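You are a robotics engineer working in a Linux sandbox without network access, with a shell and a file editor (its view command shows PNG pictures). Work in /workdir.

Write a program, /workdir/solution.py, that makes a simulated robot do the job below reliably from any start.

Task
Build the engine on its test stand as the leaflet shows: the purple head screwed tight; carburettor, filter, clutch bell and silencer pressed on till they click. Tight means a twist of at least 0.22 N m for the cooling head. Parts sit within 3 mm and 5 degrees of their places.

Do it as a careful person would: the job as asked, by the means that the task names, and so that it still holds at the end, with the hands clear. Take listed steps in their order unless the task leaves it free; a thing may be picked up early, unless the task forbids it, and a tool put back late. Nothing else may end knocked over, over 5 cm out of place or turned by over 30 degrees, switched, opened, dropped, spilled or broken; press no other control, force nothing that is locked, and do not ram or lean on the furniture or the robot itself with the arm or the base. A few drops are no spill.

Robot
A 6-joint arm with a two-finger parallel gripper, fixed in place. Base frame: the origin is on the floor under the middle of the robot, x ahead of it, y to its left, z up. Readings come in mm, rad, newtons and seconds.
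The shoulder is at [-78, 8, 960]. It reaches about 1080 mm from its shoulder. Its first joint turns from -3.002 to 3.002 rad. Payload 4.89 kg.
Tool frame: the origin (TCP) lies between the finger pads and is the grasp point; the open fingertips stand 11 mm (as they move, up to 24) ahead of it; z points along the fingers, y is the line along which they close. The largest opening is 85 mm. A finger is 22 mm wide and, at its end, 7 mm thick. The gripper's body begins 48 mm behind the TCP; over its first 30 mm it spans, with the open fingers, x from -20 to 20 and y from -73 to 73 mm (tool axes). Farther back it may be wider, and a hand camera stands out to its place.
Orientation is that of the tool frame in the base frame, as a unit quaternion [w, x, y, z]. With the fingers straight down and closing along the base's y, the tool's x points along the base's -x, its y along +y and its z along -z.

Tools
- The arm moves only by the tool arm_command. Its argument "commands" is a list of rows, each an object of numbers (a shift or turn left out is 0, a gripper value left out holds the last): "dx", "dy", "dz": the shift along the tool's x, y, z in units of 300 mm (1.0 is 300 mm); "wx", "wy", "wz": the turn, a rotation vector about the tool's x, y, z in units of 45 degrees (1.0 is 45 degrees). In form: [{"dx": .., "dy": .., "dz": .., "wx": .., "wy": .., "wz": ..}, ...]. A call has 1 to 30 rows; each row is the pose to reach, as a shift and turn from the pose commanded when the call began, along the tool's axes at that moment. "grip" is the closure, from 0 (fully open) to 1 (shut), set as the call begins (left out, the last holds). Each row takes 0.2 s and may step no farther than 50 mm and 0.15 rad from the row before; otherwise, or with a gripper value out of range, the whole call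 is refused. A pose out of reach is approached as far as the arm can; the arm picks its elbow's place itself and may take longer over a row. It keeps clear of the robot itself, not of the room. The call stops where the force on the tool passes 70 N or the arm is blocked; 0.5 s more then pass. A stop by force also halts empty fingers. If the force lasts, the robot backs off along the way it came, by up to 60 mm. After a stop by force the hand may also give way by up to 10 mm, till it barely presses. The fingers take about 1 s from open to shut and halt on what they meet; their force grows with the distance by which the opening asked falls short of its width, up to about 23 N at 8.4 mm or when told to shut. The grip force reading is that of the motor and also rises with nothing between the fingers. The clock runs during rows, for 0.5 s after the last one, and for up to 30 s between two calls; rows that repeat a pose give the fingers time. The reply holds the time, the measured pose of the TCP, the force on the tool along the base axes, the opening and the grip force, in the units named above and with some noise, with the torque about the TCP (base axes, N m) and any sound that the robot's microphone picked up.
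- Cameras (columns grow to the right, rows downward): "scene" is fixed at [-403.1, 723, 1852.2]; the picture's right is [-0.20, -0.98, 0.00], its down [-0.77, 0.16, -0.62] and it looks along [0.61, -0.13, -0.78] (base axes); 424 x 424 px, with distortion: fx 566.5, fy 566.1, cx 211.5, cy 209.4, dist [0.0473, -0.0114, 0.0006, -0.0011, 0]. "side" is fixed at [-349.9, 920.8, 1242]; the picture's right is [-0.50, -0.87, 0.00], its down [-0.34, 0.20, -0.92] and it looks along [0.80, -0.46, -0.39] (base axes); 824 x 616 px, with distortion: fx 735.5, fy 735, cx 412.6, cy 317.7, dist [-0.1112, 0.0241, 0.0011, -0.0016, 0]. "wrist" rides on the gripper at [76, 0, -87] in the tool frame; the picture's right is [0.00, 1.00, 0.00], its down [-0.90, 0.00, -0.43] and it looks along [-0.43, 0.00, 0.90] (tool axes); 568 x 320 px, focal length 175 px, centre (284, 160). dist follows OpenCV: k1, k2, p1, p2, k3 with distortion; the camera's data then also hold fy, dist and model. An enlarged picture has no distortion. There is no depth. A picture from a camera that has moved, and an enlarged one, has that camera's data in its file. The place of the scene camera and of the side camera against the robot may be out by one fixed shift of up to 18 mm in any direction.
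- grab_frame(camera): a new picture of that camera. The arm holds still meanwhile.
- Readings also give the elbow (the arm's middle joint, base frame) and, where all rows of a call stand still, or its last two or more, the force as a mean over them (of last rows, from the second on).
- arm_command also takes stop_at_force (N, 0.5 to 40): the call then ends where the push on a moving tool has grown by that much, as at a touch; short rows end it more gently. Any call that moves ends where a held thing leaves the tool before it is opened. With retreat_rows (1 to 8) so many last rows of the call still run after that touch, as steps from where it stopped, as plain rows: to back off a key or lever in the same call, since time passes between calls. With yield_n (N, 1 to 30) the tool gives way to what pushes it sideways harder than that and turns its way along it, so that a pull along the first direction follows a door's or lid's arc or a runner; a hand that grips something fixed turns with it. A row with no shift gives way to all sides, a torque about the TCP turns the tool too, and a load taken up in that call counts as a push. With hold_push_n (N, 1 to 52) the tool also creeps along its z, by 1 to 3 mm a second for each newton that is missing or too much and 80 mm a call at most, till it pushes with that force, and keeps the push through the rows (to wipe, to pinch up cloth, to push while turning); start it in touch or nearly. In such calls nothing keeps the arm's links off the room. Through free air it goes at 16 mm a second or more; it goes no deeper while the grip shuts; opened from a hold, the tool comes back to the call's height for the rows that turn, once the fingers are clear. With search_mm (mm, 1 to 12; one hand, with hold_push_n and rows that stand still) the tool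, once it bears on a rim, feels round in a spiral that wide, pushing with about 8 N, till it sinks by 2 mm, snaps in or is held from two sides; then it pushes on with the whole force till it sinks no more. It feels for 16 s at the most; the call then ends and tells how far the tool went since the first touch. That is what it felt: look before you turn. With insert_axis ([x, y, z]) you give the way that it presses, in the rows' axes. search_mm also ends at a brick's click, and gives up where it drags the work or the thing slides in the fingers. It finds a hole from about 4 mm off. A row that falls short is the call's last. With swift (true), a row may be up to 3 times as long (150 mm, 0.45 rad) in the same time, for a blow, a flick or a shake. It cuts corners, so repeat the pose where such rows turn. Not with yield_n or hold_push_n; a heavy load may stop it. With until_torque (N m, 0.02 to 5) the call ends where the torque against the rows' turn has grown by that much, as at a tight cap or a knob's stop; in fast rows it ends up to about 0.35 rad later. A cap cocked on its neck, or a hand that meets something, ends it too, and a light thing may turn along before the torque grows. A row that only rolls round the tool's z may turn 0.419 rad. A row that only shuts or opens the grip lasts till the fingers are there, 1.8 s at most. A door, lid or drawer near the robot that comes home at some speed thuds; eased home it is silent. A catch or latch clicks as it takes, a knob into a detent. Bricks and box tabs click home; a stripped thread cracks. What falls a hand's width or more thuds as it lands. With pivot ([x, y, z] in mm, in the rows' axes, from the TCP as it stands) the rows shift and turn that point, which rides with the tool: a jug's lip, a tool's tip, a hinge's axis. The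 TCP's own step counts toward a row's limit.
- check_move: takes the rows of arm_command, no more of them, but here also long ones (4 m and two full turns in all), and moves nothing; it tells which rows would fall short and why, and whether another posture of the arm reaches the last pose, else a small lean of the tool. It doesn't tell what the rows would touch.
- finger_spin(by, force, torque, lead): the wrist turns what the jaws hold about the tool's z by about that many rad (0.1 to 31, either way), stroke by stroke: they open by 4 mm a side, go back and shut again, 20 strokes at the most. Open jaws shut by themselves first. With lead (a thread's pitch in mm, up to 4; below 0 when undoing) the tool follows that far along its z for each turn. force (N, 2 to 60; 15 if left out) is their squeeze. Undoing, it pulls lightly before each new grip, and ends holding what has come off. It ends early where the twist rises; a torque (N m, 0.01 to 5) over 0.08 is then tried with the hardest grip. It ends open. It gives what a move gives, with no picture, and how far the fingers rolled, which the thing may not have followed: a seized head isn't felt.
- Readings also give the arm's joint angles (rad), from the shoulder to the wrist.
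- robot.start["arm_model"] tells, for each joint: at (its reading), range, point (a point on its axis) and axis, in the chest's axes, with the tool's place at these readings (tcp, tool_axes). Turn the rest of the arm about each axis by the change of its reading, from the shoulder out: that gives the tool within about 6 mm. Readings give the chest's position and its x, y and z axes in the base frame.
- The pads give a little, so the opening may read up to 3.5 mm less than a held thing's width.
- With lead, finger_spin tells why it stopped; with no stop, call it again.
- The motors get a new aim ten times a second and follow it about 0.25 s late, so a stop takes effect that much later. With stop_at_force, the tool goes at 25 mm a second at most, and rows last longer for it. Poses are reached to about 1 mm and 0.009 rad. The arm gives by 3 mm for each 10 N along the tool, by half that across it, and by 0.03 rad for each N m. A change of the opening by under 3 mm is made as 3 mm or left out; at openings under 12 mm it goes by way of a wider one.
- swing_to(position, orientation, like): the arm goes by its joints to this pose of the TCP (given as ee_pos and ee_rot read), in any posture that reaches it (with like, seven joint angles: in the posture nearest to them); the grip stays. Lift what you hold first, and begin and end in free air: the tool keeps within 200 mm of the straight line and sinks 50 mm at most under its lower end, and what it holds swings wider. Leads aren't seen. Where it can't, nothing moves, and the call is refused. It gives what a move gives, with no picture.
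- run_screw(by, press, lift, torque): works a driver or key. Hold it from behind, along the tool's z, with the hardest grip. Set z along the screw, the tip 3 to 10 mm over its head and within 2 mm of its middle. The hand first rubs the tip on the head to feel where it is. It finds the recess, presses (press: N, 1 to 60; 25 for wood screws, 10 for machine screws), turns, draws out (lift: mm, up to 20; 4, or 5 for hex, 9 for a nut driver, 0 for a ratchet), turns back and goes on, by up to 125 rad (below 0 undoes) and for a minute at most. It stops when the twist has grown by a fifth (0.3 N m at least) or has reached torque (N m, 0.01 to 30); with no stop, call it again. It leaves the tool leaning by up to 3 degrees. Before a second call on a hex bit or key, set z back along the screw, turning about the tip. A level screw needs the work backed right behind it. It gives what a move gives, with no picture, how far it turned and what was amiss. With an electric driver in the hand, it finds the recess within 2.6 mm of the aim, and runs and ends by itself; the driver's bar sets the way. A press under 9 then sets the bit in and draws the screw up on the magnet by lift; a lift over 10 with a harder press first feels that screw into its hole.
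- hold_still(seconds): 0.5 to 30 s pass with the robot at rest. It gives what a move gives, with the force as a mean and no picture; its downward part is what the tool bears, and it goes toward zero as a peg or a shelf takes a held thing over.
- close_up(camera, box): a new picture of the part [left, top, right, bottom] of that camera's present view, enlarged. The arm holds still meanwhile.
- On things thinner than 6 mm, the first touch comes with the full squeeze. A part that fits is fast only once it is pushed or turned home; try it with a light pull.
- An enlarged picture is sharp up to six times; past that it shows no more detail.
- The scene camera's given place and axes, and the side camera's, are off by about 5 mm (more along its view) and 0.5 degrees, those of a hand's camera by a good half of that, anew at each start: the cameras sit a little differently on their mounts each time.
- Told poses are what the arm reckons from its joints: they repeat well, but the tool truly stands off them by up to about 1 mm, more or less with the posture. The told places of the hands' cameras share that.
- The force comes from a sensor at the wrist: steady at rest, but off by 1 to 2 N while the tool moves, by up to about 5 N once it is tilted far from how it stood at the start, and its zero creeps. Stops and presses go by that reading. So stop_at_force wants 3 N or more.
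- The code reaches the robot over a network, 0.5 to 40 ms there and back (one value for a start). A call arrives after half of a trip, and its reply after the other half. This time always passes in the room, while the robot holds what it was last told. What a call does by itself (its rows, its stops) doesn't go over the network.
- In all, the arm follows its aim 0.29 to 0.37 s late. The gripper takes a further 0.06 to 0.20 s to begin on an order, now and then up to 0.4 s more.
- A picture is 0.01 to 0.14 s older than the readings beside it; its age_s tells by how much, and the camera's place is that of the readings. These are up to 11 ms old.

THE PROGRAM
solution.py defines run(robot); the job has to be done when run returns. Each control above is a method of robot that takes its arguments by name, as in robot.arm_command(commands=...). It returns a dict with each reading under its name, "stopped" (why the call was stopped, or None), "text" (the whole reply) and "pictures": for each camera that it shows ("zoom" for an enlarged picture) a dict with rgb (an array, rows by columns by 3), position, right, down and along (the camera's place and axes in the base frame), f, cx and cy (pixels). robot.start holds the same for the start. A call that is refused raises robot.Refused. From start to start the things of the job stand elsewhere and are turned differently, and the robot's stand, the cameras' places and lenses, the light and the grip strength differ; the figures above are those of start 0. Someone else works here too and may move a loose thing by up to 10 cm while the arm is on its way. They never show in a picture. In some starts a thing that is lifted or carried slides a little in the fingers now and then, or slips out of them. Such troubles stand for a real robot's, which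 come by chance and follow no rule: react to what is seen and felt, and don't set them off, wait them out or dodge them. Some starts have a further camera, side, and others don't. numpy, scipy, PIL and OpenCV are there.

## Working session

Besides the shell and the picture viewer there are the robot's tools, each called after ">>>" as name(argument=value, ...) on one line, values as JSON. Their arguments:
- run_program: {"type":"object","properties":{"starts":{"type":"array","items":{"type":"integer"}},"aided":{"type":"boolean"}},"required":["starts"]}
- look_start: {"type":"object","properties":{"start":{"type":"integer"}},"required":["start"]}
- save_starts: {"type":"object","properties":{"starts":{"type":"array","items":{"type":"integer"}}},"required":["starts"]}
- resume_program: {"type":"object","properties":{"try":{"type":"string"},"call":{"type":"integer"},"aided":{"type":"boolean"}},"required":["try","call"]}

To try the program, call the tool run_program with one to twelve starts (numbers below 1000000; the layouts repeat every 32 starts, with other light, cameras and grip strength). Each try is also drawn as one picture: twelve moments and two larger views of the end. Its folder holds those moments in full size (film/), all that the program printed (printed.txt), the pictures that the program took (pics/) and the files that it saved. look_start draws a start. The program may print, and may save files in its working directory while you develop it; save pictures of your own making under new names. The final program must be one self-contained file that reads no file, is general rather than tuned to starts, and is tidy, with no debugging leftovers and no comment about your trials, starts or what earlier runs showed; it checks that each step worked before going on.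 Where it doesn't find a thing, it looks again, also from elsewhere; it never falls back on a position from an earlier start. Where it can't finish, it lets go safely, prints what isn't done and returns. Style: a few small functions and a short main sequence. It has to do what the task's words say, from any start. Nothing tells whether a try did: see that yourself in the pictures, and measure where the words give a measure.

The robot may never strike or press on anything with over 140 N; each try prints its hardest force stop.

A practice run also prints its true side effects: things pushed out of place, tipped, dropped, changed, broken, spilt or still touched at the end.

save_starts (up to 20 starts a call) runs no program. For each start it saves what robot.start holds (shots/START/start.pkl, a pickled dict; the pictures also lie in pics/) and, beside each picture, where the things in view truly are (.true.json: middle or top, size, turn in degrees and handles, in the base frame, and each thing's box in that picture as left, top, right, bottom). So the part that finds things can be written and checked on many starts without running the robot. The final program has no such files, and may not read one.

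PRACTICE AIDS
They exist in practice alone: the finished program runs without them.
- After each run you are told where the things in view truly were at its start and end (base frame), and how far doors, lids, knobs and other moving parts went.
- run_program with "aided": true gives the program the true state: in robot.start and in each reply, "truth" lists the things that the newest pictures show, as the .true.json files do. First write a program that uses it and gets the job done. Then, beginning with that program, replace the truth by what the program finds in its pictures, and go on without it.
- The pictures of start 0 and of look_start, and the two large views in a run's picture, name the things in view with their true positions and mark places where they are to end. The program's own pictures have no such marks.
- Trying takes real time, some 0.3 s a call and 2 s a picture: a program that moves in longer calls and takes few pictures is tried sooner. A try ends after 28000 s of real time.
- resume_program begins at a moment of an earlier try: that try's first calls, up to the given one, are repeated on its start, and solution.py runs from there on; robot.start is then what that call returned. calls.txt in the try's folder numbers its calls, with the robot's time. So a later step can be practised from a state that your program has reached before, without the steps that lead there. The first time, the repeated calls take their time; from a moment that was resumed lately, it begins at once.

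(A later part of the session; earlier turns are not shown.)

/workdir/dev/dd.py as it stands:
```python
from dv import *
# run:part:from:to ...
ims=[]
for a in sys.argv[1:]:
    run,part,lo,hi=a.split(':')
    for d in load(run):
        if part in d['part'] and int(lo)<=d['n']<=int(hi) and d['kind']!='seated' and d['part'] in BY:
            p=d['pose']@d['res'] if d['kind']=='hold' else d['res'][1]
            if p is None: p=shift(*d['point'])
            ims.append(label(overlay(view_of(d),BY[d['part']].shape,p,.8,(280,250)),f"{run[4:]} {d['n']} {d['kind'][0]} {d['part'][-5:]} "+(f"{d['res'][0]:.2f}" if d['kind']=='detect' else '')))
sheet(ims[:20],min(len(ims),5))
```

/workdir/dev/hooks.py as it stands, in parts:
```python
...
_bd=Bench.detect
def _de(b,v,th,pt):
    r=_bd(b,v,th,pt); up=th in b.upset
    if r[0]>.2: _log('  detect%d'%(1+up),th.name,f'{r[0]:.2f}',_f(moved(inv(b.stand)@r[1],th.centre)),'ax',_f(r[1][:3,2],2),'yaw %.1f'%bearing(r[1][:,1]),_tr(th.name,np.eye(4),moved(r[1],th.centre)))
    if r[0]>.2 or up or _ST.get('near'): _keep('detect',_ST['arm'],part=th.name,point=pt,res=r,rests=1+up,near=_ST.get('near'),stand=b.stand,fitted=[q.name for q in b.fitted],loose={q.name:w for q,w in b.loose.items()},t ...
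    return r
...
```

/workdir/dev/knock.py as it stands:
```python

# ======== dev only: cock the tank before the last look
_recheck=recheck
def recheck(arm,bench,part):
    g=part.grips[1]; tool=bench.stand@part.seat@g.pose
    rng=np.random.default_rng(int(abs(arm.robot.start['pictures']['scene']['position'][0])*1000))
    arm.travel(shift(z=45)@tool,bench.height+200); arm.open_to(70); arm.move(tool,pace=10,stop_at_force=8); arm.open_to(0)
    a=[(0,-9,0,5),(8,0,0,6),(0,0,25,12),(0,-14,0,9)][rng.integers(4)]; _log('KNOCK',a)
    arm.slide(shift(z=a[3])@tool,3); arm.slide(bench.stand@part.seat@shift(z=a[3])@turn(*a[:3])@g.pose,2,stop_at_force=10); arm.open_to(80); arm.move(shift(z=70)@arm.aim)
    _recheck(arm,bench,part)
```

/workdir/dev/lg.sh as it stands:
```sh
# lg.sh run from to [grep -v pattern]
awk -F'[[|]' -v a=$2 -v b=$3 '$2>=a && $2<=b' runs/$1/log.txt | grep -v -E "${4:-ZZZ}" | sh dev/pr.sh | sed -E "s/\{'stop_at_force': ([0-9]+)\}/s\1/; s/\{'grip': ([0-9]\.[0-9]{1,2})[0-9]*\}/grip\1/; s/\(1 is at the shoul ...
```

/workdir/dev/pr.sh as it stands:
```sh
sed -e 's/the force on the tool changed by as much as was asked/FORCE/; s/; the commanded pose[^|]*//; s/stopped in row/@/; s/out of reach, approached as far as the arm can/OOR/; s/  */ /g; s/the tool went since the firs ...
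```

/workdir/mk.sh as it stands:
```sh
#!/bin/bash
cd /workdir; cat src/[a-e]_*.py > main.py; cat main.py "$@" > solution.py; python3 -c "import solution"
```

>>> run_program(starts=[9,14,16,17], aided=true)

```text
start 9: the program crashed; ended at 60 s after 21 calls; force stops 0; side effects: none; picture: runs/018_start9/film.png
truly, at the start (base frame, mm): cylinder liner middle [563.0, 799.0, 755.0], turned 92.0 degrees; glow plug insert middle [445.0, 624.0, 751.0], turned 108.0 degrees; flywheel middle [644.0, 494.0, 763.0], turned 135.0 degrees; fuel tank middle [298.0, 685.0, 762.0], turned -155.0 degrees; cooling head middle [247.0, 757.0, 764.0], turned -97.0 degrees; carburettor middle [581.0, 523.0, 758.0], turned 71.0 degrees; air filter middle [399.0, 718.0, 758.0], turned 47.0 degrees; silencer middle [384.0, 839.0, 757.0], turned -45.0 degrees; clutch bell middle [715.0, 558.0, 760.0], turned 135.0 degrees
truly, at the end (base frame, mm): cylinder liner middle [563.0, 799.0, 755.0], turned 92.0 degrees; glow plug insert middle [445.0, 624.0, 751.0], turned 108.0 degrees; flywheel middle [644.0, 494.0, 763.0], turned 135.0 degrees; fuel tank middle [298.0, 685.0, 762.0], turned -155.0 degrees; cooling head middle [247.0, 757.0, 764.0], turned -97.0 degrees; carburettor middle [581.0, 523.0, 758.0], turned 71.0 degrees; air filter middle [399.0, 718.0, 758.0], turned 47.0 degrees; silencer middle [384.0, 839.0, 757.0], turned -45.0 degrees; clutch bell middle [715.0, 558.0, 760.0], turned 135.0 degrees
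Traceback (most recent call last):
  File "solution.py", line 1328, in run
    try: _run(_Proxy(robot))
         ~~~~^^^^^^^^^^^^^^^
  File "solution.py", line 1252, in run
    fit(arm, bench, part)
    ~~~^^^^^^^^^^^^^^^^^^
  File "solution.py", line 1354, in fit
    try: _fit(arm,bench,part)
         ~~~~^^^^^^^^^^^^^^^^
  File "solution.py", line 1221, in fit
    fit_once(arm, bench, part)
    ~~~~~~~~^^^^^^^^^^^^^^^^^^
  File "solution.py", line 1201, in fit_once
    take(arm, bench, part)
    ~~~~^^^^^^^^^^^^^^^^^^
  File "solution.py", line 1110, in take
    pick(arm, bench, part)
    ~~~~^^^^^^^^^^^^^^^^^^
  File "solution.py", line 1284, in g
    r=f(*a,**k); post(r,*a); return r
  File "solution.py", line 1050, in pick
    grip, tool = reach_for(arm, bench, part)
                 ~~~~~~~~~^^^^^^^^^^^^^^^^^^
  File "solution.py", line 1035, in reach_for
    survey(arm, bench, part)
    ~~~~~~^^^^^^^^^^^^^^^^^^
  File "solution.py", line 918, in survey
    found = [(*bench.detect(view, part, point, missing), part) for part in parts]
               ~~~~~~~~~~~~^^^^^^^^^^^^^^^^^^^^^^^^^^^^
TypeError: _de() takes 4 positional arguments but 5 were given

start 14: the program crashed; ended at 60 s after 22 calls; force stops 0; side effects: none; picture: runs/018_start14/film.png
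truly, at the start (base frame, mm): cylinder liner middle [662.0, 693.0, 755.0], turned -76.0 degrees; glow plug insert middle [684.0, 545.0, 751.0], turned 48.0 degrees; flywheel middle [680.0, 459.0, 763.0], turned 135.0 degrees; fuel tank middle [364.0, 583.0, 762.0], turned -81.0 degrees; cooling head middle [329.0, 706.0, 764.0], turned -170.0 degrees; carburettor middle [543.0, 420.0, 758.0], turned -155.0 degrees; air filter middle [478.0, 631.0, 758.0], turned -122.0 degrees; silencer middle [419.0, 804.0, 757.0], turned -45.0 degrees; clutch bell middle [750.0, 523.0, 760.0], turned 135.0 degrees
truly, at the end (base frame, mm): cylinder liner middle [662.0, 693.0, 755.0], turned -76.0 degrees; glow plug insert middle [684.0, 545.0, 751.0], turned 48.0 degrees; flywheel middle [680.0, 459.0, 763.0], turned 135.0 degrees; fuel tank middle [364.0, 583.0, 762.0], turned -81.0 degrees; cooling head middle [329.0, 706.0, 764.0], turned -170.0 degrees; carburettor middle [543.0, 420.0, 758.0], turned -155.0 degrees; air filter middle [478.0, 631.0, 758.0], turned -122.0 degrees; silencer middle [419.0, 804.0, 757.0], turned -45.0 degrees; clutch bell middle [750.0, 523.0, 760.0], turned 135.0 degrees; engine leaflet middle [685.0, 887.0, 873.0], turned -49.0 degrees
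Traceback (most recent call last):
  File "solution.py", line 1328, in run
    try: _run(_Proxy(robot))
         ~~~~^^^^^^^^^^^^^^^
  File "solution.py", line 1252, in run
    fit(arm, bench, part)
    ~~~^^^^^^^^^^^^^^^^^^
  File "solution.py", line 1354, in fit
    try: _fit(arm,bench,part)
         ~~~~^^^^^^^^^^^^^^^^
  File "solution.py", line 1221, in fit
    fit_once(arm, bench, part)
    ~~~~~~~~^^^^^^^^^^^^^^^^^^
  File "solution.py", line 1201, in fit_once
    take(arm, bench, part)
    ~~~~^^^^^^^^^^^^^^^^^^
  File "solution.py", line 1110, in take
    pick(arm, bench, part)
    ~~~~^^^^^^^^^^^^^^^^^^
  File "solution.py", line 1284, in g
    r=f(*a,**k); post(r,*a); return r
  File "solution.py", line 1050, in pick
    grip, tool = reach_for(arm, bench, part)
                 ~~~~~~~~~^^^^^^^^^^^^^^^^^^
  File "solution.py", line 1035, in reach_for
    survey(arm, bench, part)
    ~~~~~~^^^^^^^^^^^^^^^^^^
  File "solution.py", line 918, in survey
    found = [(*bench.detect(view, part, point, missing), part) for part in parts]
               ~~~~~~~~~~~~^^^^^^^^^^^^^^^^^^^^^^^^^^^^
TypeError: _de() takes 4 positional arguments but 5 were given

start 16: the program crashed; ended at 62 s after 23 calls; force stops 0; side effects: none; picture: runs/018_start16/film.png
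truly, at the start (base frame, mm): cylinder liner middle [204.0, 800.0, 755.0], turned 104.0 degrees; glow plug insert middle [601.0, 663.0, 751.0], turned -142.0 degrees; flywheel middle [573.0, 565.0, 763.0], turned 135.0 degrees; fuel tank middle [360.0, 578.0, 762.0], turned -179.0 degrees; cooling head middle [263.0, 704.0, 764.0], turned -132.0 degrees; carburettor middle [364.0, 827.0, 758.0], turned -96.0 degrees; air filter middle [644.0, 704.0, 758.0], turned 48.0 degrees; silencer middle [313.0, 910.0, 757.0], turned -45.0 degrees; clutch bell middle [644.0, 629.0, 760.0], turned 135.0 degrees
truly, at the end (base frame, mm): cylinder liner middle [204.0, 800.0, 755.0], turned 104.0 degrees; glow plug insert middle [601.0, 663.0, 751.0], turned -142.0 degrees; flywheel middle [573.0, 565.0, 763.0], turned 135.0 degrees; fuel tank middle [360.0, 578.0, 762.0], turned -179.0 degrees; cooling head middle [263.0, 704.0, 764.0], turned -132.0 degrees; carburettor middle [364.0, 827.0, 758.0], turned -96.0 degrees; air filter middle [644.0, 704.0, 758.0], turned 48.0 degrees; silencer middle [313.0, 910.0, 757.0], turned -45.0 degrees; clutch bell middle [644.0, 629.0, 760.0], turned 135.0 degrees
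Traceback (most recent call last):
  File "solution.py", line 1328, in run
    try: _run(_Proxy(robot))
         ~~~~^^^^^^^^^^^^^^^
  File "solution.py", line 1252, in run
    fit(arm, bench, part)
    ~~~^^^^^^^^^^^^^^^^^^
  File "solution.py", line 1354, in fit
    try: _fit(arm,bench,part)
         ~~~~^^^^^^^^^^^^^^^^
  File "solution.py", line 1221, in fit
    fit_once(arm, bench, part)
    ~~~~~~~~^^^^^^^^^^^^^^^^^^
  File "solution.py", line 1201, in fit_once
    take(arm, bench, part)
    ~~~~^^^^^^^^^^^^^^^^^^
  File "solution.py", line 1110, in take
    pick(arm, bench, part)
    ~~~~^^^^^^^^^^^^^^^^^^
  File "solution.py", line 1284, in g
    r=f(*a,**k); post(r,*a); return r
  File "solution.py", line 1050, in pick
    grip, tool = reach_for(arm, bench, part)
                 ~~~~~~~~~^^^^^^^^^^^^^^^^^^
  File "solution.py", line 1035, in reach_for
    survey(arm, bench, part)
    ~~~~~~^^^^^^^^^^^^^^^^^^
  File "solution.py", line 918, in survey
    found = [(*bench.detect(view, part, point, missing), part) for part in parts]
               ~~~~~~~~~~~~^^^^^^^^^^^^^^^^^^^^^^^^^^^^
TypeError: _de() takes 4 positional arguments but 5 were given

start 17: the program crashed; ended at 59 s after 21 calls; force stops 0; side effects: none; picture: runs/018_start17/film.png
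truly, at the start (base frame, mm): cylinder liner middle [702.0, 511.0, 755.0], turned 41.0 degrees; glow plug insert middle [624.0, 748.0, 751.0], turned 63.0 degrees; flywheel middle [715.0, 424.0, 763.0], turned 135.0 degrees; fuel tank middle [781.0, 581.0, 762.0], turned 25.0 degrees; cooling head middle [465.0, 586.0, 764.0], turned -104.0 degrees; carburettor middle [617.0, 446.0, 758.0], turned -77.0 degrees; air filter middle [798.0, 370.0, 758.0], turned 93.0 degrees; silencer middle [455.0, 769.0, 757.0], turned -45.0 degrees; clutch bell middle [786.0, 487.0, 760.0], turned 135.0 degrees
truly, at the end (base frame, mm): cylinder liner middle [702.0, 511.0, 755.0], turned 41.0 degrees; glow plug insert middle [624.0, 748.0, 751.0], turned 63.0 degrees; flywheel middle [715.0, 424.0, 763.0], turned 135.0 degrees; fuel tank middle [781.0, 581.0, 762.0], turned 25.0 degrees; cooling head middle [465.0, 586.0, 764.0], turned -104.0 degrees; carburettor middle [617.0, 446.0, 758.0], turned -77.0 degrees; air filter middle [798.0, 370.0, 758.0], turned 93.0 degrees; silencer middle [455.0, 769.0, 757.0], turned -45.0 degrees; clutch bell middle [786.0, 487.0, 760.0], turned 135.0 degrees
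Traceback (most recent call last):
  File "solution.py", line 1328, in run
    try: _run(_Proxy(robot))
         ~~~~^^^^^^^^^^^^^^^
  File "solution.py", line 1252, in run
    fit(arm, bench, part)
    ~~~^^^^^^^^^^^^^^^^^^
  File "solution.py", line 1354, in fit
    try: _fit(arm,bench,part)
         ~~~~^^^^^^^^^^^^^^^^
  File "solution.py", line 1221, in fit
    fit_once(arm, bench, part)
    ~~~~~~~~^^^^^^^^^^^^^^^^^^
  File "solution.py", line 1201, in fit_once
    take(arm, bench, part)
    ~~~~^^^^^^^^^^^^^^^^^^
  File "solution.py", line 1110, in take
    pick(arm, bench, part)
    ~~~~^^^^^^^^^^^^^^^^^^
  File "solution.py", line 1284, in g
    r=f(*a,**k); post(r,*a); return r
  File "solution.py", line 1050, in pick
    grip, tool = reach_for(arm, bench, part)
                 ~~~~~~~~~^^^^^^^^^^^^^^^^^^
  File "solution.py", line 1035, in reach_for
    survey(arm, bench, part)
    ~~~~~~^^^^^^^^^^^^^^^^^^
  File "solution.py", line 918, in survey
    found = [(*bench.detect(view, part, point, missing), part) for part in parts]
               ~~~~~~~~~~~~^^^^^^^^^^^^^^^^^^^^^^^^^^^^
TypeError: _de() takes 4 positional arguments but 5 were given
```

```bash
cd /workdir && sed -i 's/^def _de(b,v,th,pt):/def _de(b,v,th,pt,*a):/; s/r=_bd(b,v,th,pt);/r=_bd(b,v,th,pt,*a);/' dev/hooks.py && ./mk.sh dev/hooks.py dev/drops.py dev/knock.py; rm -rf runs/018_*
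```

```text
(no output)
```

>>> run_program(starts=[9,14,16,17], aided=true)

```text
start 9: the program ran to its end; ended at 988 s after 360 calls; force stops 0; side effects: none; picture: runs/019_start9/film.png
truly, at the start (base frame, mm): cylinder liner middle [563.0, 799.0, 755.0], turned 92.0 degrees; glow plug insert middle [445.0, 624.0, 751.0], turned 108.0 degrees; flywheel middle [644.0, 494.0, 763.0], turned 135.0 degrees; fuel tank middle [298.0, 685.0, 762.0], turned -155.0 degrees; cooling head middle [247.0, 757.0, 764.0], turned -97.0 degrees; carburettor middle [581.0, 523.0, 758.0], turned 71.0 degrees; air filter middle [399.0, 718.0, 758.0], turned 47.0 degrees; silencer middle [384.0, 839.0, 757.0], turned -45.0 degrees; clutch bell middle [715.0, 558.0, 760.0], turned 135.0 degrees
truly, at the end (base frame, mm): cylinder liner middle [562.0, 689.0, 827.0], turned 122.0 degrees; glow plug insert middle [562.0, 689.0, 848.0], turned 108.0 degrees; flywheel middle [617.0, 635.0, 790.0], turned -135.0 degrees; fuel tank middle [539.0, 617.0, 770.0], turned 135.0 degrees; cooling head middle [562.0, 689.0, 857.0], turned -140.0 degrees; carburettor middle [600.0, 651.0, 822.0], turned 135.0 degrees; air filter middle [600.0, 651.0, 848.0], turned 119.0 degrees; silencer middle [506.0, 746.0, 816.0], turned -136.0 degrees; clutch bell middle [629.0, 623.0, 790.0], turned -135.0 degrees; engine leaflet middle [757.0, 889.0, 873.0], turned -56.0 degrees
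truly, parts that move: top desk cabinet drawer slides from 0 (shut) to 315 (open) mm: 0 at the start, 0 to 0 on the way, 0 at the end
[169] The air filter: it slipped out of the fingers.
[216] The flywheel: it slipped out of the fingers.
[261] The clutch bell: it slipped out of the fingers.
[276] The clutch bell: it is no longer where it was seen.
[359] Stopped: the hand did not get where it was sent. Not done:

start 14: the program ran to its end; ended at 3674 s after 768 calls; force stops 0; side effects: none; picture: runs/019_start14/film.png
truly, at the start (base frame, mm): cylinder liner middle [662.0, 693.0, 755.0], turned -76.0 degrees; glow plug insert middle [684.0, 545.0, 751.0], turned 48.0 degrees; flywheel middle [680.0, 459.0, 763.0], turned 135.0 degrees; fuel tank middle [364.0, 583.0, 762.0], turned -81.0 degrees; cooling head middle [329.0, 706.0, 764.0], turned -170.0 degrees; carburettor middle [543.0, 420.0, 758.0], turned -155.0 degrees; air filter middle [478.0, 631.0, 758.0], turned -122.0 degrees; silencer middle [419.0, 804.0, 757.0], turned -45.0 degrees; clutch bell middle [750.0, 523.0, 760.0], turned 135.0 degrees
truly, at the end (base frame, mm): cylinder liner middle [598.0, 654.0, 827.0], turned 155.0 degrees; glow plug insert middle [598.0, 654.0, 848.0], turned -19.0 degrees; flywheel middle [652.0, 599.0, 790.0], turned -136.0 degrees; fuel tank middle [574.0, 582.0, 770.0], turned -45.0 degrees; cooling head middle [598.0, 654.0, 857.0], turned 130.0 degrees; carburettor middle [636.0, 616.0, 822.0], turned -45.0 degrees; air filter middle [636.0, 616.0, 848.0], turned -32.0 degrees; silencer middle [541.0, 710.0, 816.0], turned 47.0 degrees; clutch bell middle [664.0, 587.0, 790.0], turned -135.0 degrees; engine leaflet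 middle [686.0, 890.0, 873.0], turned -48.0 degrees
[45] The fuel tank: it slipped out of the fingers.
[106] The cylinder liner: it slipped out of the fingers.
[191] The cylinder liner: it slipped out of the fingers.
[257] The glow plug insert: it slipped out of the fingers.
[300] The cooling head: it slipped out of the fingers.
[348] The carburettor: it slipped out of the fingers.
[503] The carburettor: the fingers did not close on it.
[596] The flywheel: it slipped out of the fingers.
[619] The flywheel: it slipped out of the fingers.
[662] The clutch bell: it slipped out of the fingers.
[688] The clutch bell: the hand did not get where it was sent.
[731] The silencer: it slipped out of the fingers.
[767] Stopped: the hand did not get where it was sent. Not done:

start 16: the program crashed; ended at 8629 s after 1172 calls; force stops 0; side effects: none; picture: runs/019_start16/film.png
truly, at the start (base frame, mm): cylinder liner middle [204.0, 800.0, 755.0], turned 104.0 degrees; glow plug insert middle [601.0, 663.0, 751.0], turned -142.0 degrees; flywheel middle [573.0, 565.0, 763.0], turned 135.0 degrees; fuel tank middle [360.0, 578.0, 762.0], turned -179.0 degrees; cooling head middle [263.0, 704.0, 764.0], turned -132.0 degrees; carburettor middle [364.0, 827.0, 758.0], turned -96.0 degrees; air filter middle [644.0, 704.0, 758.0], turned 48.0 degrees; silencer middle [313.0, 910.0, 757.0], turned -45.0 degrees; clutch bell middle [644.0, 629.0, 760.0], turned 135.0 degrees
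truly, at the end (base frame, mm): cylinder liner middle [492.0, 760.0, 827.0], turned 113.0 degrees; glow plug insert middle [766.0, 362.0, 750.0], turned -60.0 degrees; flywheel middle [546.0, 706.0, 790.0], turned 45.0 degrees; fuel tank middle [375.0, 704.0, 757.0], turned 133.0 degrees; cooling head middle [263.0, 704.0, 764.0], turned -132.0 degrees; carburettor middle [530.0, 722.0, 822.0], turned -45.0 degrees; air filter middle [530.0, 722.0, 848.0], turned 170.0 degrees; silencer middle [435.0, 816.0, 816.0], turned -135.0 degrees; clutch bell middle [558.0, 693.0, 790.0], turned -135.0 degrees; engine leaflet middle [688.0, 956.0, 873.0], turned -32.0 degrees
truly, parts that move: top desk cabinet drawer slides from 0 (shut) to 315 (open) mm: 0 at the start, 0 to 0 on the way, 0 at the end
[48] The fuel tank: it slipped out of the fingers.
[71] The fuel tank: it is no longer where it was seen.
[102] The fuel tank: the hand did not get where it was sent.
[109] The fuel tank: the fingers did not close on it.
[133] The fuel tank: it is no longer where it was seen.
[168] The fuel tank: it does not stay in one place.
[173] The fuel tank: it is no longer where it was seen.
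[205] The fuel tank: the fingers did not close on it.
[233] The fuel tank: it is no longer where it was seen.
[263] The fuel tank: the fingers did not close on it.
[287] The fuel tank: it is no longer where it was seen.
[322] The fuel tank: it does not stay in one place.
[322] GAVE UP the fuel tank could not be fitted
[336] The cylinder liner: it slipped out of the fingers.
[391] The glow plug insert: it slipped out of the fingers.
[416] The glow plug insert: the fingers did not close on it.
[440] The glow plug insert: the fingers did not close on it.
[503] The glow plug insert: it was not found.
[566] The glow plug insert: it was not found.
[626] The glow plug insert: it was not found.
[626] GAVE UP the glow plug insert could not be fitted
[637] The carburettor: it slipped out of the fingers.
[667] The carburettor: it slipped out of the fingers.
[762] The air filter: it slipped out of the fingers.
[861] The clutch bell: it slipped out of the fingers.
[900] The clutch bell: it slipped out of the fingers.
[950] The clutch bell: it slipped out of the fingers.
[1091] The silencer: it slipped out of the fingers.
[1117] The silencer: it slipped out of the fingers.
Traceback (most recent call last):
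  File "solution.py", line 1328, in run
    try: _run(_Proxy(robot))
         ~~~~^^^^^^^^^^^^^^^
  File "solution.py", line 1253, in run
    recheck(arm, bench, TANK)
    ~~~~~~~^^^^^^^^^^^^^^^^^^
  File "solution.py", line 1366, in recheck
    _recheck(arm,bench,part)
    ~~~~~~~~^^^^^^^^^^^^^^^^
  File "solution.py", line 1234, in recheck
    bench.fitted.remove(part)
    ~~~~~~~~~~~~~~~~~~~^^^^^^
ValueError: list.remove(x): x not in list

start 17: the program ran to its end; ended at 2035 s after 629 calls; force stops 0; side effects: none; picture: runs/019_start17/film.png
truly, at the start (base frame, mm): cylinder liner middle [702.0, 511.0, 755.0], turned 41.0 degrees; glow plug insert middle [624.0, 748.0, 751.0], turned 63.0 degrees; flywheel middle [715.0, 424.0, 763.0], turned 135.0 degrees; fuel tank middle [781.0, 581.0, 762.0], turned 25.0 degrees; cooling head middle [465.0, 586.0, 764.0], turned -104.0 degrees; carburettor middle [617.0, 446.0, 758.0], turned -77.0 degrees; air filter middle [798.0, 370.0, 758.0], turned 93.0 degrees; silencer middle [455.0, 769.0, 757.0], turned -45.0 degrees; clutch bell middle [786.0, 487.0, 760.0], turned 135.0 degrees
truly, at the end (base frame, mm): cylinder liner middle [633.0, 619.0, 827.0], turned -45.0 degrees; glow plug insert middle [633.0, 620.0, 848.0], turned 89.0 degrees; flywheel middle [687.0, 564.0, 790.0], turned 45.0 degrees; fuel tank middle [610.0, 547.0, 770.0], turned 135.0 degrees; cooling head middle [633.0, 619.0, 857.0], turned -175.0 degrees; carburettor middle [671.0, 581.0, 822.0], turned -45.0 degrees; air filter middle [671.0, 581.0, 848.0], turned 179.0 degrees; silencer middle [569.0, 603.0, 760.0], turned 34.0 degrees; clutch bell middle [700.0, 552.0, 790.0], turned -135.0 degrees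; wide model wheel middle [368.0, 948.0, 776.0], turned -45.0 degrees; spring retainer middle [166.0, 894.0, 754.0], turned -45.0 degrees; rod eye middle [113.0, 856.0, 765.0], turned -45.0 degrees; wide model wheel middle [442.0, 1022.0, 776.0], turned -20.0 degrees; narrow model wheel middle [290.0, 1018.0, 771.0], turned 5.0 degrees
truly, parts that move: top desk cabinet drawer slides from 0 (shut) to 315 (open) mm: 0 at the start, 0 to 0 on the way, 0 at the end; pedal bin lid turns from 0 (shut) to 94 (open) degrees: -0 at the start, -0 to -0 on the way, -0 at the end
[50] The fuel tank: it is no longer where it was seen.
[108] The cylinder liner: it slipped out of the fingers.
[204] The glow plug insert: it slipped out of the fingers.
[251] The cooling head: it slipped out of the fingers.
[295] The carburettor: it slipped out of the fingers.
[361] The air filter: it slipped out of the fingers.
[435] The clutch bell: it slipped out of the fingers.
[545] The silencer: it slipped out of the fingers.
[568] The silencer: it does not stay in one place.
[580] The silencer: the hand did not get where it was sent.
[584] The silencer: the hand did not get where it was sent.
[588] The silencer: the hand did not get where it was sent.
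[592] The silencer: the hand did not get where it was sent.
[596] The silencer: the hand did not get where it was sent.
[600] The silencer: the hand did not get where it was sent.
[604] The silencer: the hand did not get where it was sent.
[608] The silencer: the hand did not get where it was sent.
[612] The silencer: the hand did not get where it was sent.
[616] The silencer: the hand did not get where it was sent.
[616] GAVE UP the silencer could not be fitted
[621] Stopped: the hand did not get where it was sent. Not done: silencer
```

```bash
cd /workdir; N=8 sh dev/lg.sh 019_start9 354 360; echo; N=45 sh dev/lg.sh 019_start17 540 590 "grip0.0|detect1"; echo; grep -E "SAY|DROP|MOVED|PICK|detect2" runs/019_start16/log.txt | grep -E "tank" | cut -c1-150 | head -24
```

```text
[354|972] SEATED silencer True (0.1 -0.0 -0.1 0.0 0.1 -0.0) 0.77 true (0.6 0.3 -0.0)
[355|977] . arm 2 (510.2 742.2 938.6) F (0.8 -0.6 1.1) g 41.2 0.1 
[356|980] . arm 16 (539.0 618.7 941.2) F (0.6 -0.6 0.6) g 41.2 0.2 
[357|982] . arm 5 (538.5 617.9 834.8) F (1.0 -0.6 0.8) g 41.2 0.0 
[358|984] . arm 1 grip0.17 (538.5 617.9 834.9) F (0.7 -0.9 0.7) g 70.0 0.0 
[359|986] ! arm 7 s8 (539.4 619.4 797.3) F (0.2 -1.3 2.1) g 70.0 0.0 @ 6: FORCE
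[359|986] SAY Stopped: NOTGET. Not done: 
[360|988] . arm 6 (539.2 619.0 917.3) F (0.5 -0.4 0.4) g 70.0 0.0 

[540|1767] . arm 5 (565.2 687.6 850.3) F (-0.4 0.2 -0.1) g 27.1 22.0 
[541|1768] . arm 1 (565.1 687.7 844.3) F (-0.1 -0.1 -0.1) g 27.1 21.9 
[541|1768] DROP silencer (0 101 87)
[542|1769] . arm 1 grip0.63 (565.1 687.7 844.3) F (-0.1 -0.2 -0.1) g 31.3 0.0 
[543|1770] . arm 2 (565.1 687.7 844.3) F (0.1 0.3 0.8) g 31.3 0.0 
[544|1772] . arm 1 grip1.0 (565.1 687.7 844.3) F (0.4 -0.1 0.0) g 0.0 16.0 
[545|1773] . arm 1 grip0.83 (565.1 687.7 844.3) F (0.1 0.2 0.2) g 14.0 0.0 
[545|1773] SAY The silencer: it slipped out of the fingers.
[546|1774] . arm 3 (565.0 687.6 939.8) F (-0.1 0.4 -0.2) g 14.0 0.0 
[547|1779] . arm 20 (556.0 513.1 1069.3) F (-0.2 0.1 0.2) g 14.0 0.0 
[548|1780] . arm 3 (556.1 513.4 1069.6) F (-0.2 -0.2 0.0) g 14.0 0.0 
[549|1782] . arm 1 grip0.0 (556.1 513.4 1069.8) F (0.0 -0.2 -0.3) g 85.1 0.0 
[551|1782] detect2 silencer 0.54 (-0.2 86.1 19.2) ax (-0.69 0.70 -0.19) yaw 44.5 true (0.0 -1.4 -0.6)
[552|1802] . arm 1 grip0.51 (556.2 513.6 1069.9) F (0.0 0.2 -0.4) g 41.6 0.1 
[553|1803] . arm 1 (556.2 513.6 1069.9) F (0.2 -0.2 -0.3) g 41.6 0.0 
[554|1808] . arm 20 (573.7 678.1 930.0) F (-0.3 1.1 0.2) g 41.6 0.1 
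[555|1813] . arm 5 s10 (573.8 677.9 821.7) F (-0.2 0.8 0.5) g 41.6 0.1 
[556|1813] detect2 silencer 0.45 (-0.3 85.3 19.5) ax (0.65 -0.69 0.32) yaw -135.4 true (-0.6 -0.8 -0.9)
[557|1836] . arm 1 grip0.51 (573.9 677.9 821.7) F (-0.1 0.6 0.6) g 41.6 0.1 
[558|1837] . arm 3 (573.7 678.0 930.3) F (-0.2 1.0 0.0) g 41.6 0.1 
[559|1842] . arm 22 (565.4 686.7 930.4) F (-0.2 2.2 1.4) g 41.6 0.0 
[560|1844] . arm 8 (561.8 689.1 929.8) F (0.0 3.0 1.6) g 41.6 0.0 
[561|1850] . arm 5 s10 (562.0 689.3 817.3) F (-0.5 2.6 2.3) g 41.6 0.0 
[562|1850] detect2 silencer 0.53 (-1.2 84.6 18.0) ax (-0.69 0.71 -0.16) yaw 44.1 true (-0.4 0.4 0.6)
[563|1871] . arm 1 grip0.51 (562.0 689.3 817.4) F (-0.4 2.6 2.2) g 41.6 0.2 
[564|1872] . arm 3 (562.0 689.7 930.1) F (-0.4 2.7 1.8) g 41.6 0.0 
[565|1877] . arm 22 (572.0 680.1 930.5) F (0.3 0.9 0.6) g 41.6 0.0 
[566|1880] . arm 8 (575.3 676.0 929.8) F (0.1 0.2 -0.3) g 41.6 0.0 
[567|1885] . arm 5 s10 (574.8 675.9 820.9) F (-0.1 0.8 0.3) g 41.6 0.0 
[568|1885] detect2 silencer 0.39 (-0.4 84.7 19.6) ax (0.65 -0.69 0.32) yaw -135.4 true (-0.9 -0.3 -1.0)
[568|1885] SAY The silencer: it does not stay in one place.
[569|1905] . arm 1 grip0.51 (574.8 675.9 821.0) F (-0.1 1.0 0.2) g 41.6 0.0 
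[570|1906] . arm 3 (574.9 676.0 930.1) F (-0.5 0.4 -0.5) g 41.6 0.1 
[571|1908] . arm 6 (562.5 689.5 930.4) F (0.0 2.5 1.5) g 41.6 0.1 
[572|1914] . arm 5 s10 (562.3 689.6 817.4) F (-0.2 2.5 2.3) g 41.6 0.1 
[573|1914] detect2 silencer 0.28 (-105.7 -522.9 16.7) ax (0.66 -0.75 -0.00) yaw -139.0 true (-355.9 503.9 1.9)
[574|1934] . arm 13 s6 (562.2 689.6 771.9) F (-0.4 3.1 2.1) g 41.6 0.0 
[575|1936] . arm 1 grip1.0 (562.1 689.6 772.0) F (-0.1 2.8 2.0) g 27.6 21.8 
[575|1936] PICK silencer gap 27.6 post (38 -106) other spin 0 lean -115 roll 3
[576|1937] . arm 3 s15 (561.8 689.3 784.4) F (-0.2 2.4 0.6) g 27.6 21.4 
[577|1938] . arm 2 (561.7 690.0 850.5) F (-1.8 4.0 0.6) g 27.1 22.1 
[578|1943] . arm 22 (412.5 545.3 850.4) F (-0.7 1.7 -2.0) g 27.1 21.9 
[579|1944] . arm 2 (399.1 532.6 849.9) F (-0.1 1.4 -1.8) g 27.1 21.8 
[580|1947] ! arm 4 s10 (399.1 532.0 806.0) F (-0.6 2.1 0.1) g 27.1 21.6 @ 2: FORCE
[580|1947] SAY The silencer: NOTGET.

[42|122] PICK fuel tank gap 33.9 post (276 -50) fit spin 90 lean 0 roll -0
[44|128] DROP fuel tank (-98 -35 87)
[48|133] SAY The fuel tank: it slipped out of the fingers.
[60|141]   detect2 fuel tank 0.33 (-114.5 11.5 12.8) ax (0.82 0.55 -0.16) yaw -54.8 true (-4.2 -5.0 12.0)
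[63|141]   detect2 fuel tank 0.21 (-129.8 -29.4 36.4) ax (-0.01 0.37 -0.93) yaw -134.6 true (-22.2 34.7 -11.6)
[64|141]   detect2 fuel tank 0.55 (-76.2 -33.9 36.4) ax (0.06 0.10 -0.99) yaw -44.4 true (-63.4 0.1 -11.6)
[65|141]   detect2 fuel tank 0.29 (229.9 -90.0 22.0) ax (0.00 -0.00 -1.00) yaw -46.9 true (-319.4 -176.7 2.8)
[66|141]   detect2 fuel tank 0.25 (-151.2 -9.7 22.0) ax (-0.00 -0.00 -1.00) yaw 45.4 true (6.9 35.9 2.8)
[71|416]   detect2 fuel tank 0.23 (116.1 -42.3 34.5) ax (0.64 0.67 -0.38) yaw -119.8 true (-205.2 -130.0 -9.7)
[71|416] SAY The fuel tank: it is no longer where it was seen.
[81|452]   detect2 fuel tank 0.22 (-11.4 233.0 17.0) ax (0.71 0.71 0.00) yaw -44.9 true (79.6 -234.5 7.8)
[83|452]   detect2 fuel tank 0.32 (-114.6 11.4 12.6) ax (0.82 0.55 -0.16) yaw -54.9 true (-4.1 -4.8 12.2)
[86|452]   detect2 fuel tank 0.50 (-68.4 -31.1 29.3) ax (0.15 0.37 -0.92) yaw -41.9 true (-66.8 -7.4 -4.5)
[87|452]   detect2 fuel tank 0.24 (-151.2 -9.9 22.0) ax (0.00 -0.00 -1.00) yaw -135.3 true (6.7 36.1 2.8)
[88|452]   detect2 fuel tank 0.30 (226.1 -90.5 26.1) ax (0.04 -0.08 -1.00) yaw -49.8 true (-317.0 -173.7 -1.3)
[89|452]   detect2 fuel tank 0.50 (-70.3 -31.1 29.9) ax (0.09 0.31 -0.95) yaw -42.4 true (-65.4 -6.1 -5.1)
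[91|452]   detect2 fuel tank 0.25 (-151.3 -9.8 22.0) ax (0.00 -0.00 -1.00) yaw -134.6 true (6.8 36.1 2.8)
[96|763]   detect2 fuel tank 0.39 (-75.0 -37.3 17.0) ax (0.71 0.70 0.00) yaw -45.2 true (-66.6 1.6 7.8)
[101|803]   detect2 fuel tank 0.35 (-71.7 -40.4 17.0) ax (0.71 0.71 -0.00) yaw -45.1 true (-71.1 1.5 7.8)
[102|836] MOVED fuel tank (398 682 764) (392 682 762)
[102|836] SAY The fuel tank: the hand did not get where it was sent.
[104|840] MOVED fuel tank (392 682 762) (391 683 757)
[107|848]   detect2 fuel tank 0.45 (-71.7 -28.8 17.0) ax (0.71 0.71 -0.00) yaw -45.1 true (-69.9 -5.7 0.8)
[109|884] SAY The fuel tank: the fingers did not close on it.
```

```bash
cd /workdir && N=14 sh dev/lg.sh 019_start17 581 630 "grip0.0|detect1|SAY|^\S+    \. "; ls runs/019_start17/film; python3 - <<'E'
import cv2,glob,numpy as np
fs=sorted(glob.glob('runs/019_start17/film/*'))[-3:]+sorted(glob.glob('runs/019_start9/film/*'))[-1:]
ims=[cv2.imread(f) for f in fs];print([i.shape for i in ims])
cv2.imwrite('v/f.png',np.hstack([cv2.resize(i,None,fx=1.6,fy=1.6,interpolation=cv2.INTER_CUBIC) for i in ims[2:]]))
E
```

```text
[584|1953] ! arm 4 s10 (420.3 554.2 806.2) F (-1.1 1.4 -1.1) g 27.1 21.2 @ 2: FORCE
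[588|1959] ! arm 4 s10 (419.8 510.9 805.6) F (-1.2 1.5 -0.9) g 27.1 22.4 @ 2: FORCE
[592|1966] ! arm 4 s10 (336.6 595.7 805.5) F (-0.8 0.2 -1.0) g 27.1 21.3 @ 2: FORCE
[596|1972] ! arm 4 s10 (357.8 617.4 804.7) F (-0.5 1.2 -1.8) g 27.1 22.2 @ 2: FORCE
[600|1978] ! arm 4 s10 (399.8 574.3 803.9) F (-0.9 1.0 -0.8) g 27.1 22.0 @ 3: FORCE
[604|1984] ! arm 4 s10 (441.1 532.5 803.5) F (-0.3 1.2 -1.2) g 27.1 21.9 @ 3: FORCE
[608|1990] ! arm 4 s10 (378.5 553.6 802.7) F (-0.4 1.2 -1.8) g 27.6 21.8 @ 3: FORCE
[612|1997] ! arm 4 s10 (400.0 659.0 802.3) F (-0.6 1.1 -2.0) g 27.1 22.1 @ 3: FORCE
[616|2004] ! arm 4 s10 (420.6 596.9 801.3) F (-0.5 1.2 -2.0) g 27.6 22.0 @ 3: FORCE
[621|2014] ! arm 7 s8 (609.5 548.4 799.2) F (-1.2 -0.6 1.6) g 70.4 0.0 @ 5: FORCE
[627|2033] ! arm 22 s4 (398.4 615.9 760.3) F (-1.2 1.3 -0.9) g 70.4 0.1 @ 4: FORCE
[629|2035] ! arm 5 (397.6 600.9 794.1) F (-1.0 1.4 -2.3) g 41.6 0.1 @ 3: the held thing left the tool
[629|2035] END real 2464 cpu 961
00_0s.png
01_70s.png
02_118s.png
03_198s.png
04_314s.png
05_442s.png
06_689s.png
07_991s.png
08_1302s.png
09_1535s.png
10_1802s.png
11_2035s.png
[(400, 640, 3), (400, 640, 3), (400, 640, 3), (400, 640, 3)]
```

View /workdir/v/f.png

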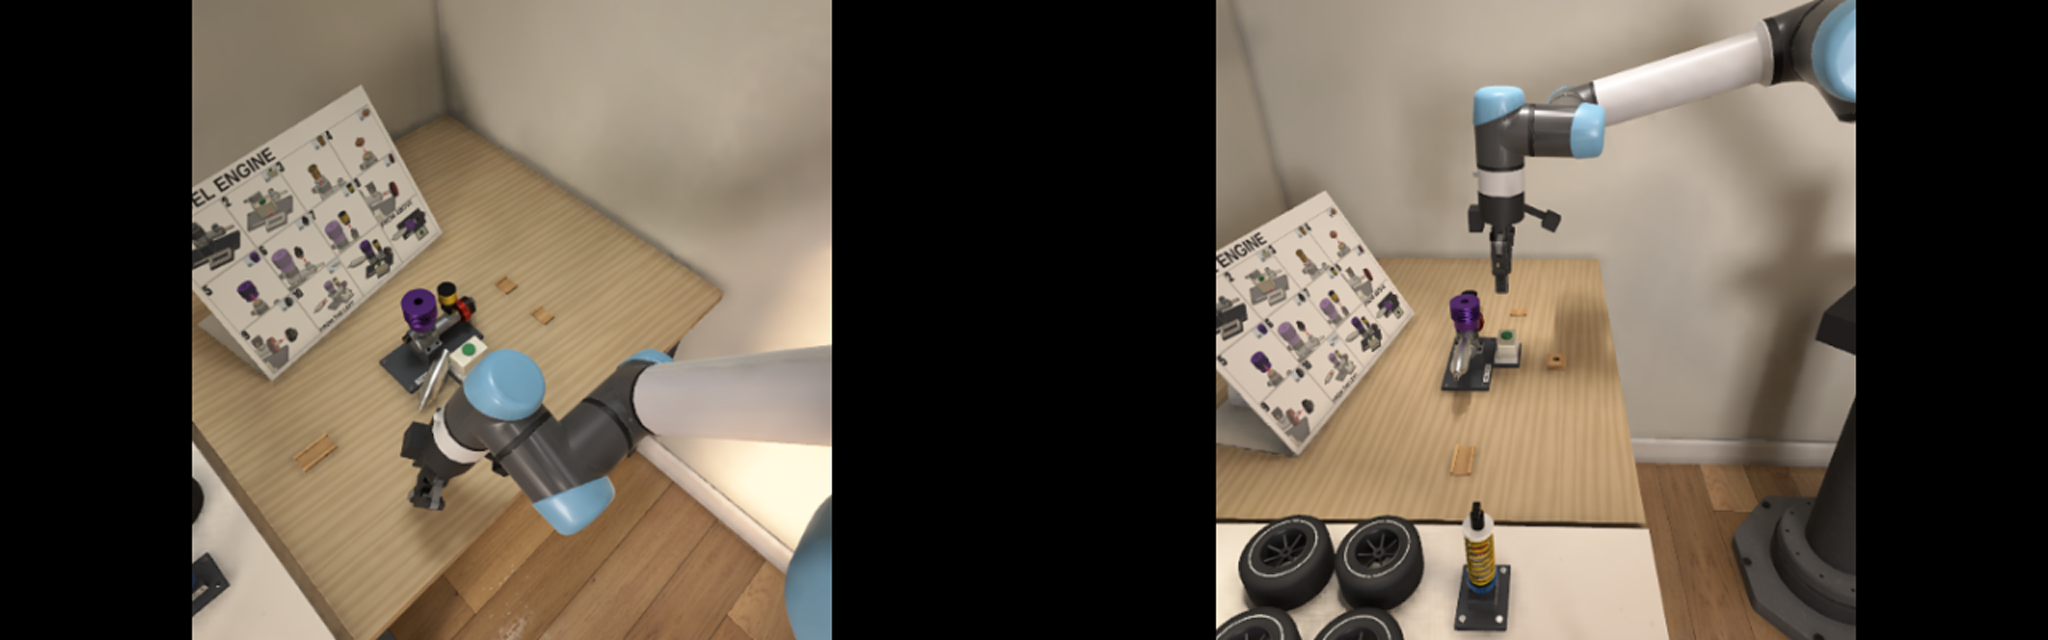

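```bash
cd /workdir && export OMP_NUM_THREADS=1 && python3 dev/dd.py 019_start16:tank:60:64 019_start16:tank:96:107 019_start16:tank:119:130 && cp v/m.png v/m3.png; grep -E "SAY|DROP|MOVED|PICK|detect2" runs/019_start16/log.txt | grep -E "tank" | cut -c1-150 | sed -n 25,34p;  grep -E "SAY|DROP|MOVED|PICK|detect2" runs/019_start16/log.txt | grep -E "insert" | cut -c1-150 | head -14
```

```text
[119|892]   detect2 fuel tank 0.22 (-21.0 225.9 26.8) ax (0.00 0.06 -1.00) yaw -45.5 true (74.4 -221.7 -9.0)
[121|892]   detect2 fuel tank 0.50 (-124.9 17.1 17.0) ax (-0.76 -0.65 0.00) yaw 130.2 true (0.2 -0.6 0.8)
[122|892]   detect2 fuel tank 0.50 (-124.9 17.1 17.0) ax (-0.76 -0.65 0.00) yaw 130.3 true (0.2 -0.6 0.8)
[125|892]   detect2 fuel tank 0.29 (226.9 -90.6 25.6) ax (0.04 -0.08 -1.00) yaw 130.3 true (-324.7 -173.2 -7.8)
[126|892]   detect2 fuel tank 0.60 (-74.0 -29.9 34.5) ax (0.09 0.16 -0.98) yaw -44.3 true (-69.0 -3.3 -16.7)
[128|892]   detect2 fuel tank 0.51 (-124.8 17.2 17.0) ax (-0.77 -0.64 0.00) yaw 130.0 true (0.2 -0.7 0.8)
[133|1193]   detect2 fuel tank 0.25 (209.8 -26.5 37.9) ax (0.84 0.51 -0.16) yaw -58.5 true (-267.3 -206.4 -20.1)
[133|1193] SAY The fuel tank: it is no longer where it was seen.
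[143|1230]   detect2 fuel tank 0.24 (-20.6 226.8 22.0) ax (0.00 0.00 -1.00) yaw -44.8 true (74.7 -222.6 -4.2)
[145|1230]   detect2 fuel tank 0.49 (-124.8 17.1 17.0) ax (-0.76 -0.65 0.00) yaw 130.6 true (0.1 -0.6 0.8)
[384|3971] PICK glow plug insert gap 28.7 post (71 -42) fit spin 0 lean 0 roll 0
[387|3976] DROP glow plug insert (-1 0 133)
[391|3982] SAY The glow plug insert: it slipped out of the fingers.
[409|3988]   detect2 glow plug insert 0.55 (-4.6 -0.7 115.2) ax (-0.07 -0.09 0.99) yaw 90.2 true (3.5 4.0 -6.4)
[414|4234]   detect2 glow plug insert 0.48 (-4.8 0.3 116.3) ax (-0.04 -0.05 1.00) yaw 90.0 true (4.4 3.4 -7.5)
[416|4250] SAY The glow plug insert: the fingers did not close on it.
[417|4251] MOVED glow plug insert (492 760 849) (492 759 915)
[418|4253] MOVED glow plug insert (492 759 915) (416 657 1044)
[420|4256] MOVED glow plug insert (416 657 1044) (759 366 751)
[432|4256]   detect2 glow plug insert 0.43 (-91.2 -461.9 16.4) ax (-0.02 0.01 1.00) yaw 90.0 true (5.7 -2.7 -4.6)
[438|4428]   detect2 glow plug insert 0.28 (-89.8 -468.2 10.5) ax (0.00 0.00 1.00) yaw 90.0 true (0.2 0.8 1.3)
[440|4438] MOVED glow plug insert (759 366 751) (766 362 750)
[440|4438] SAY The glow plug insert: the fingers did not close on it.
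[503|4850] SAY The glow plug insert: it was not found.
```

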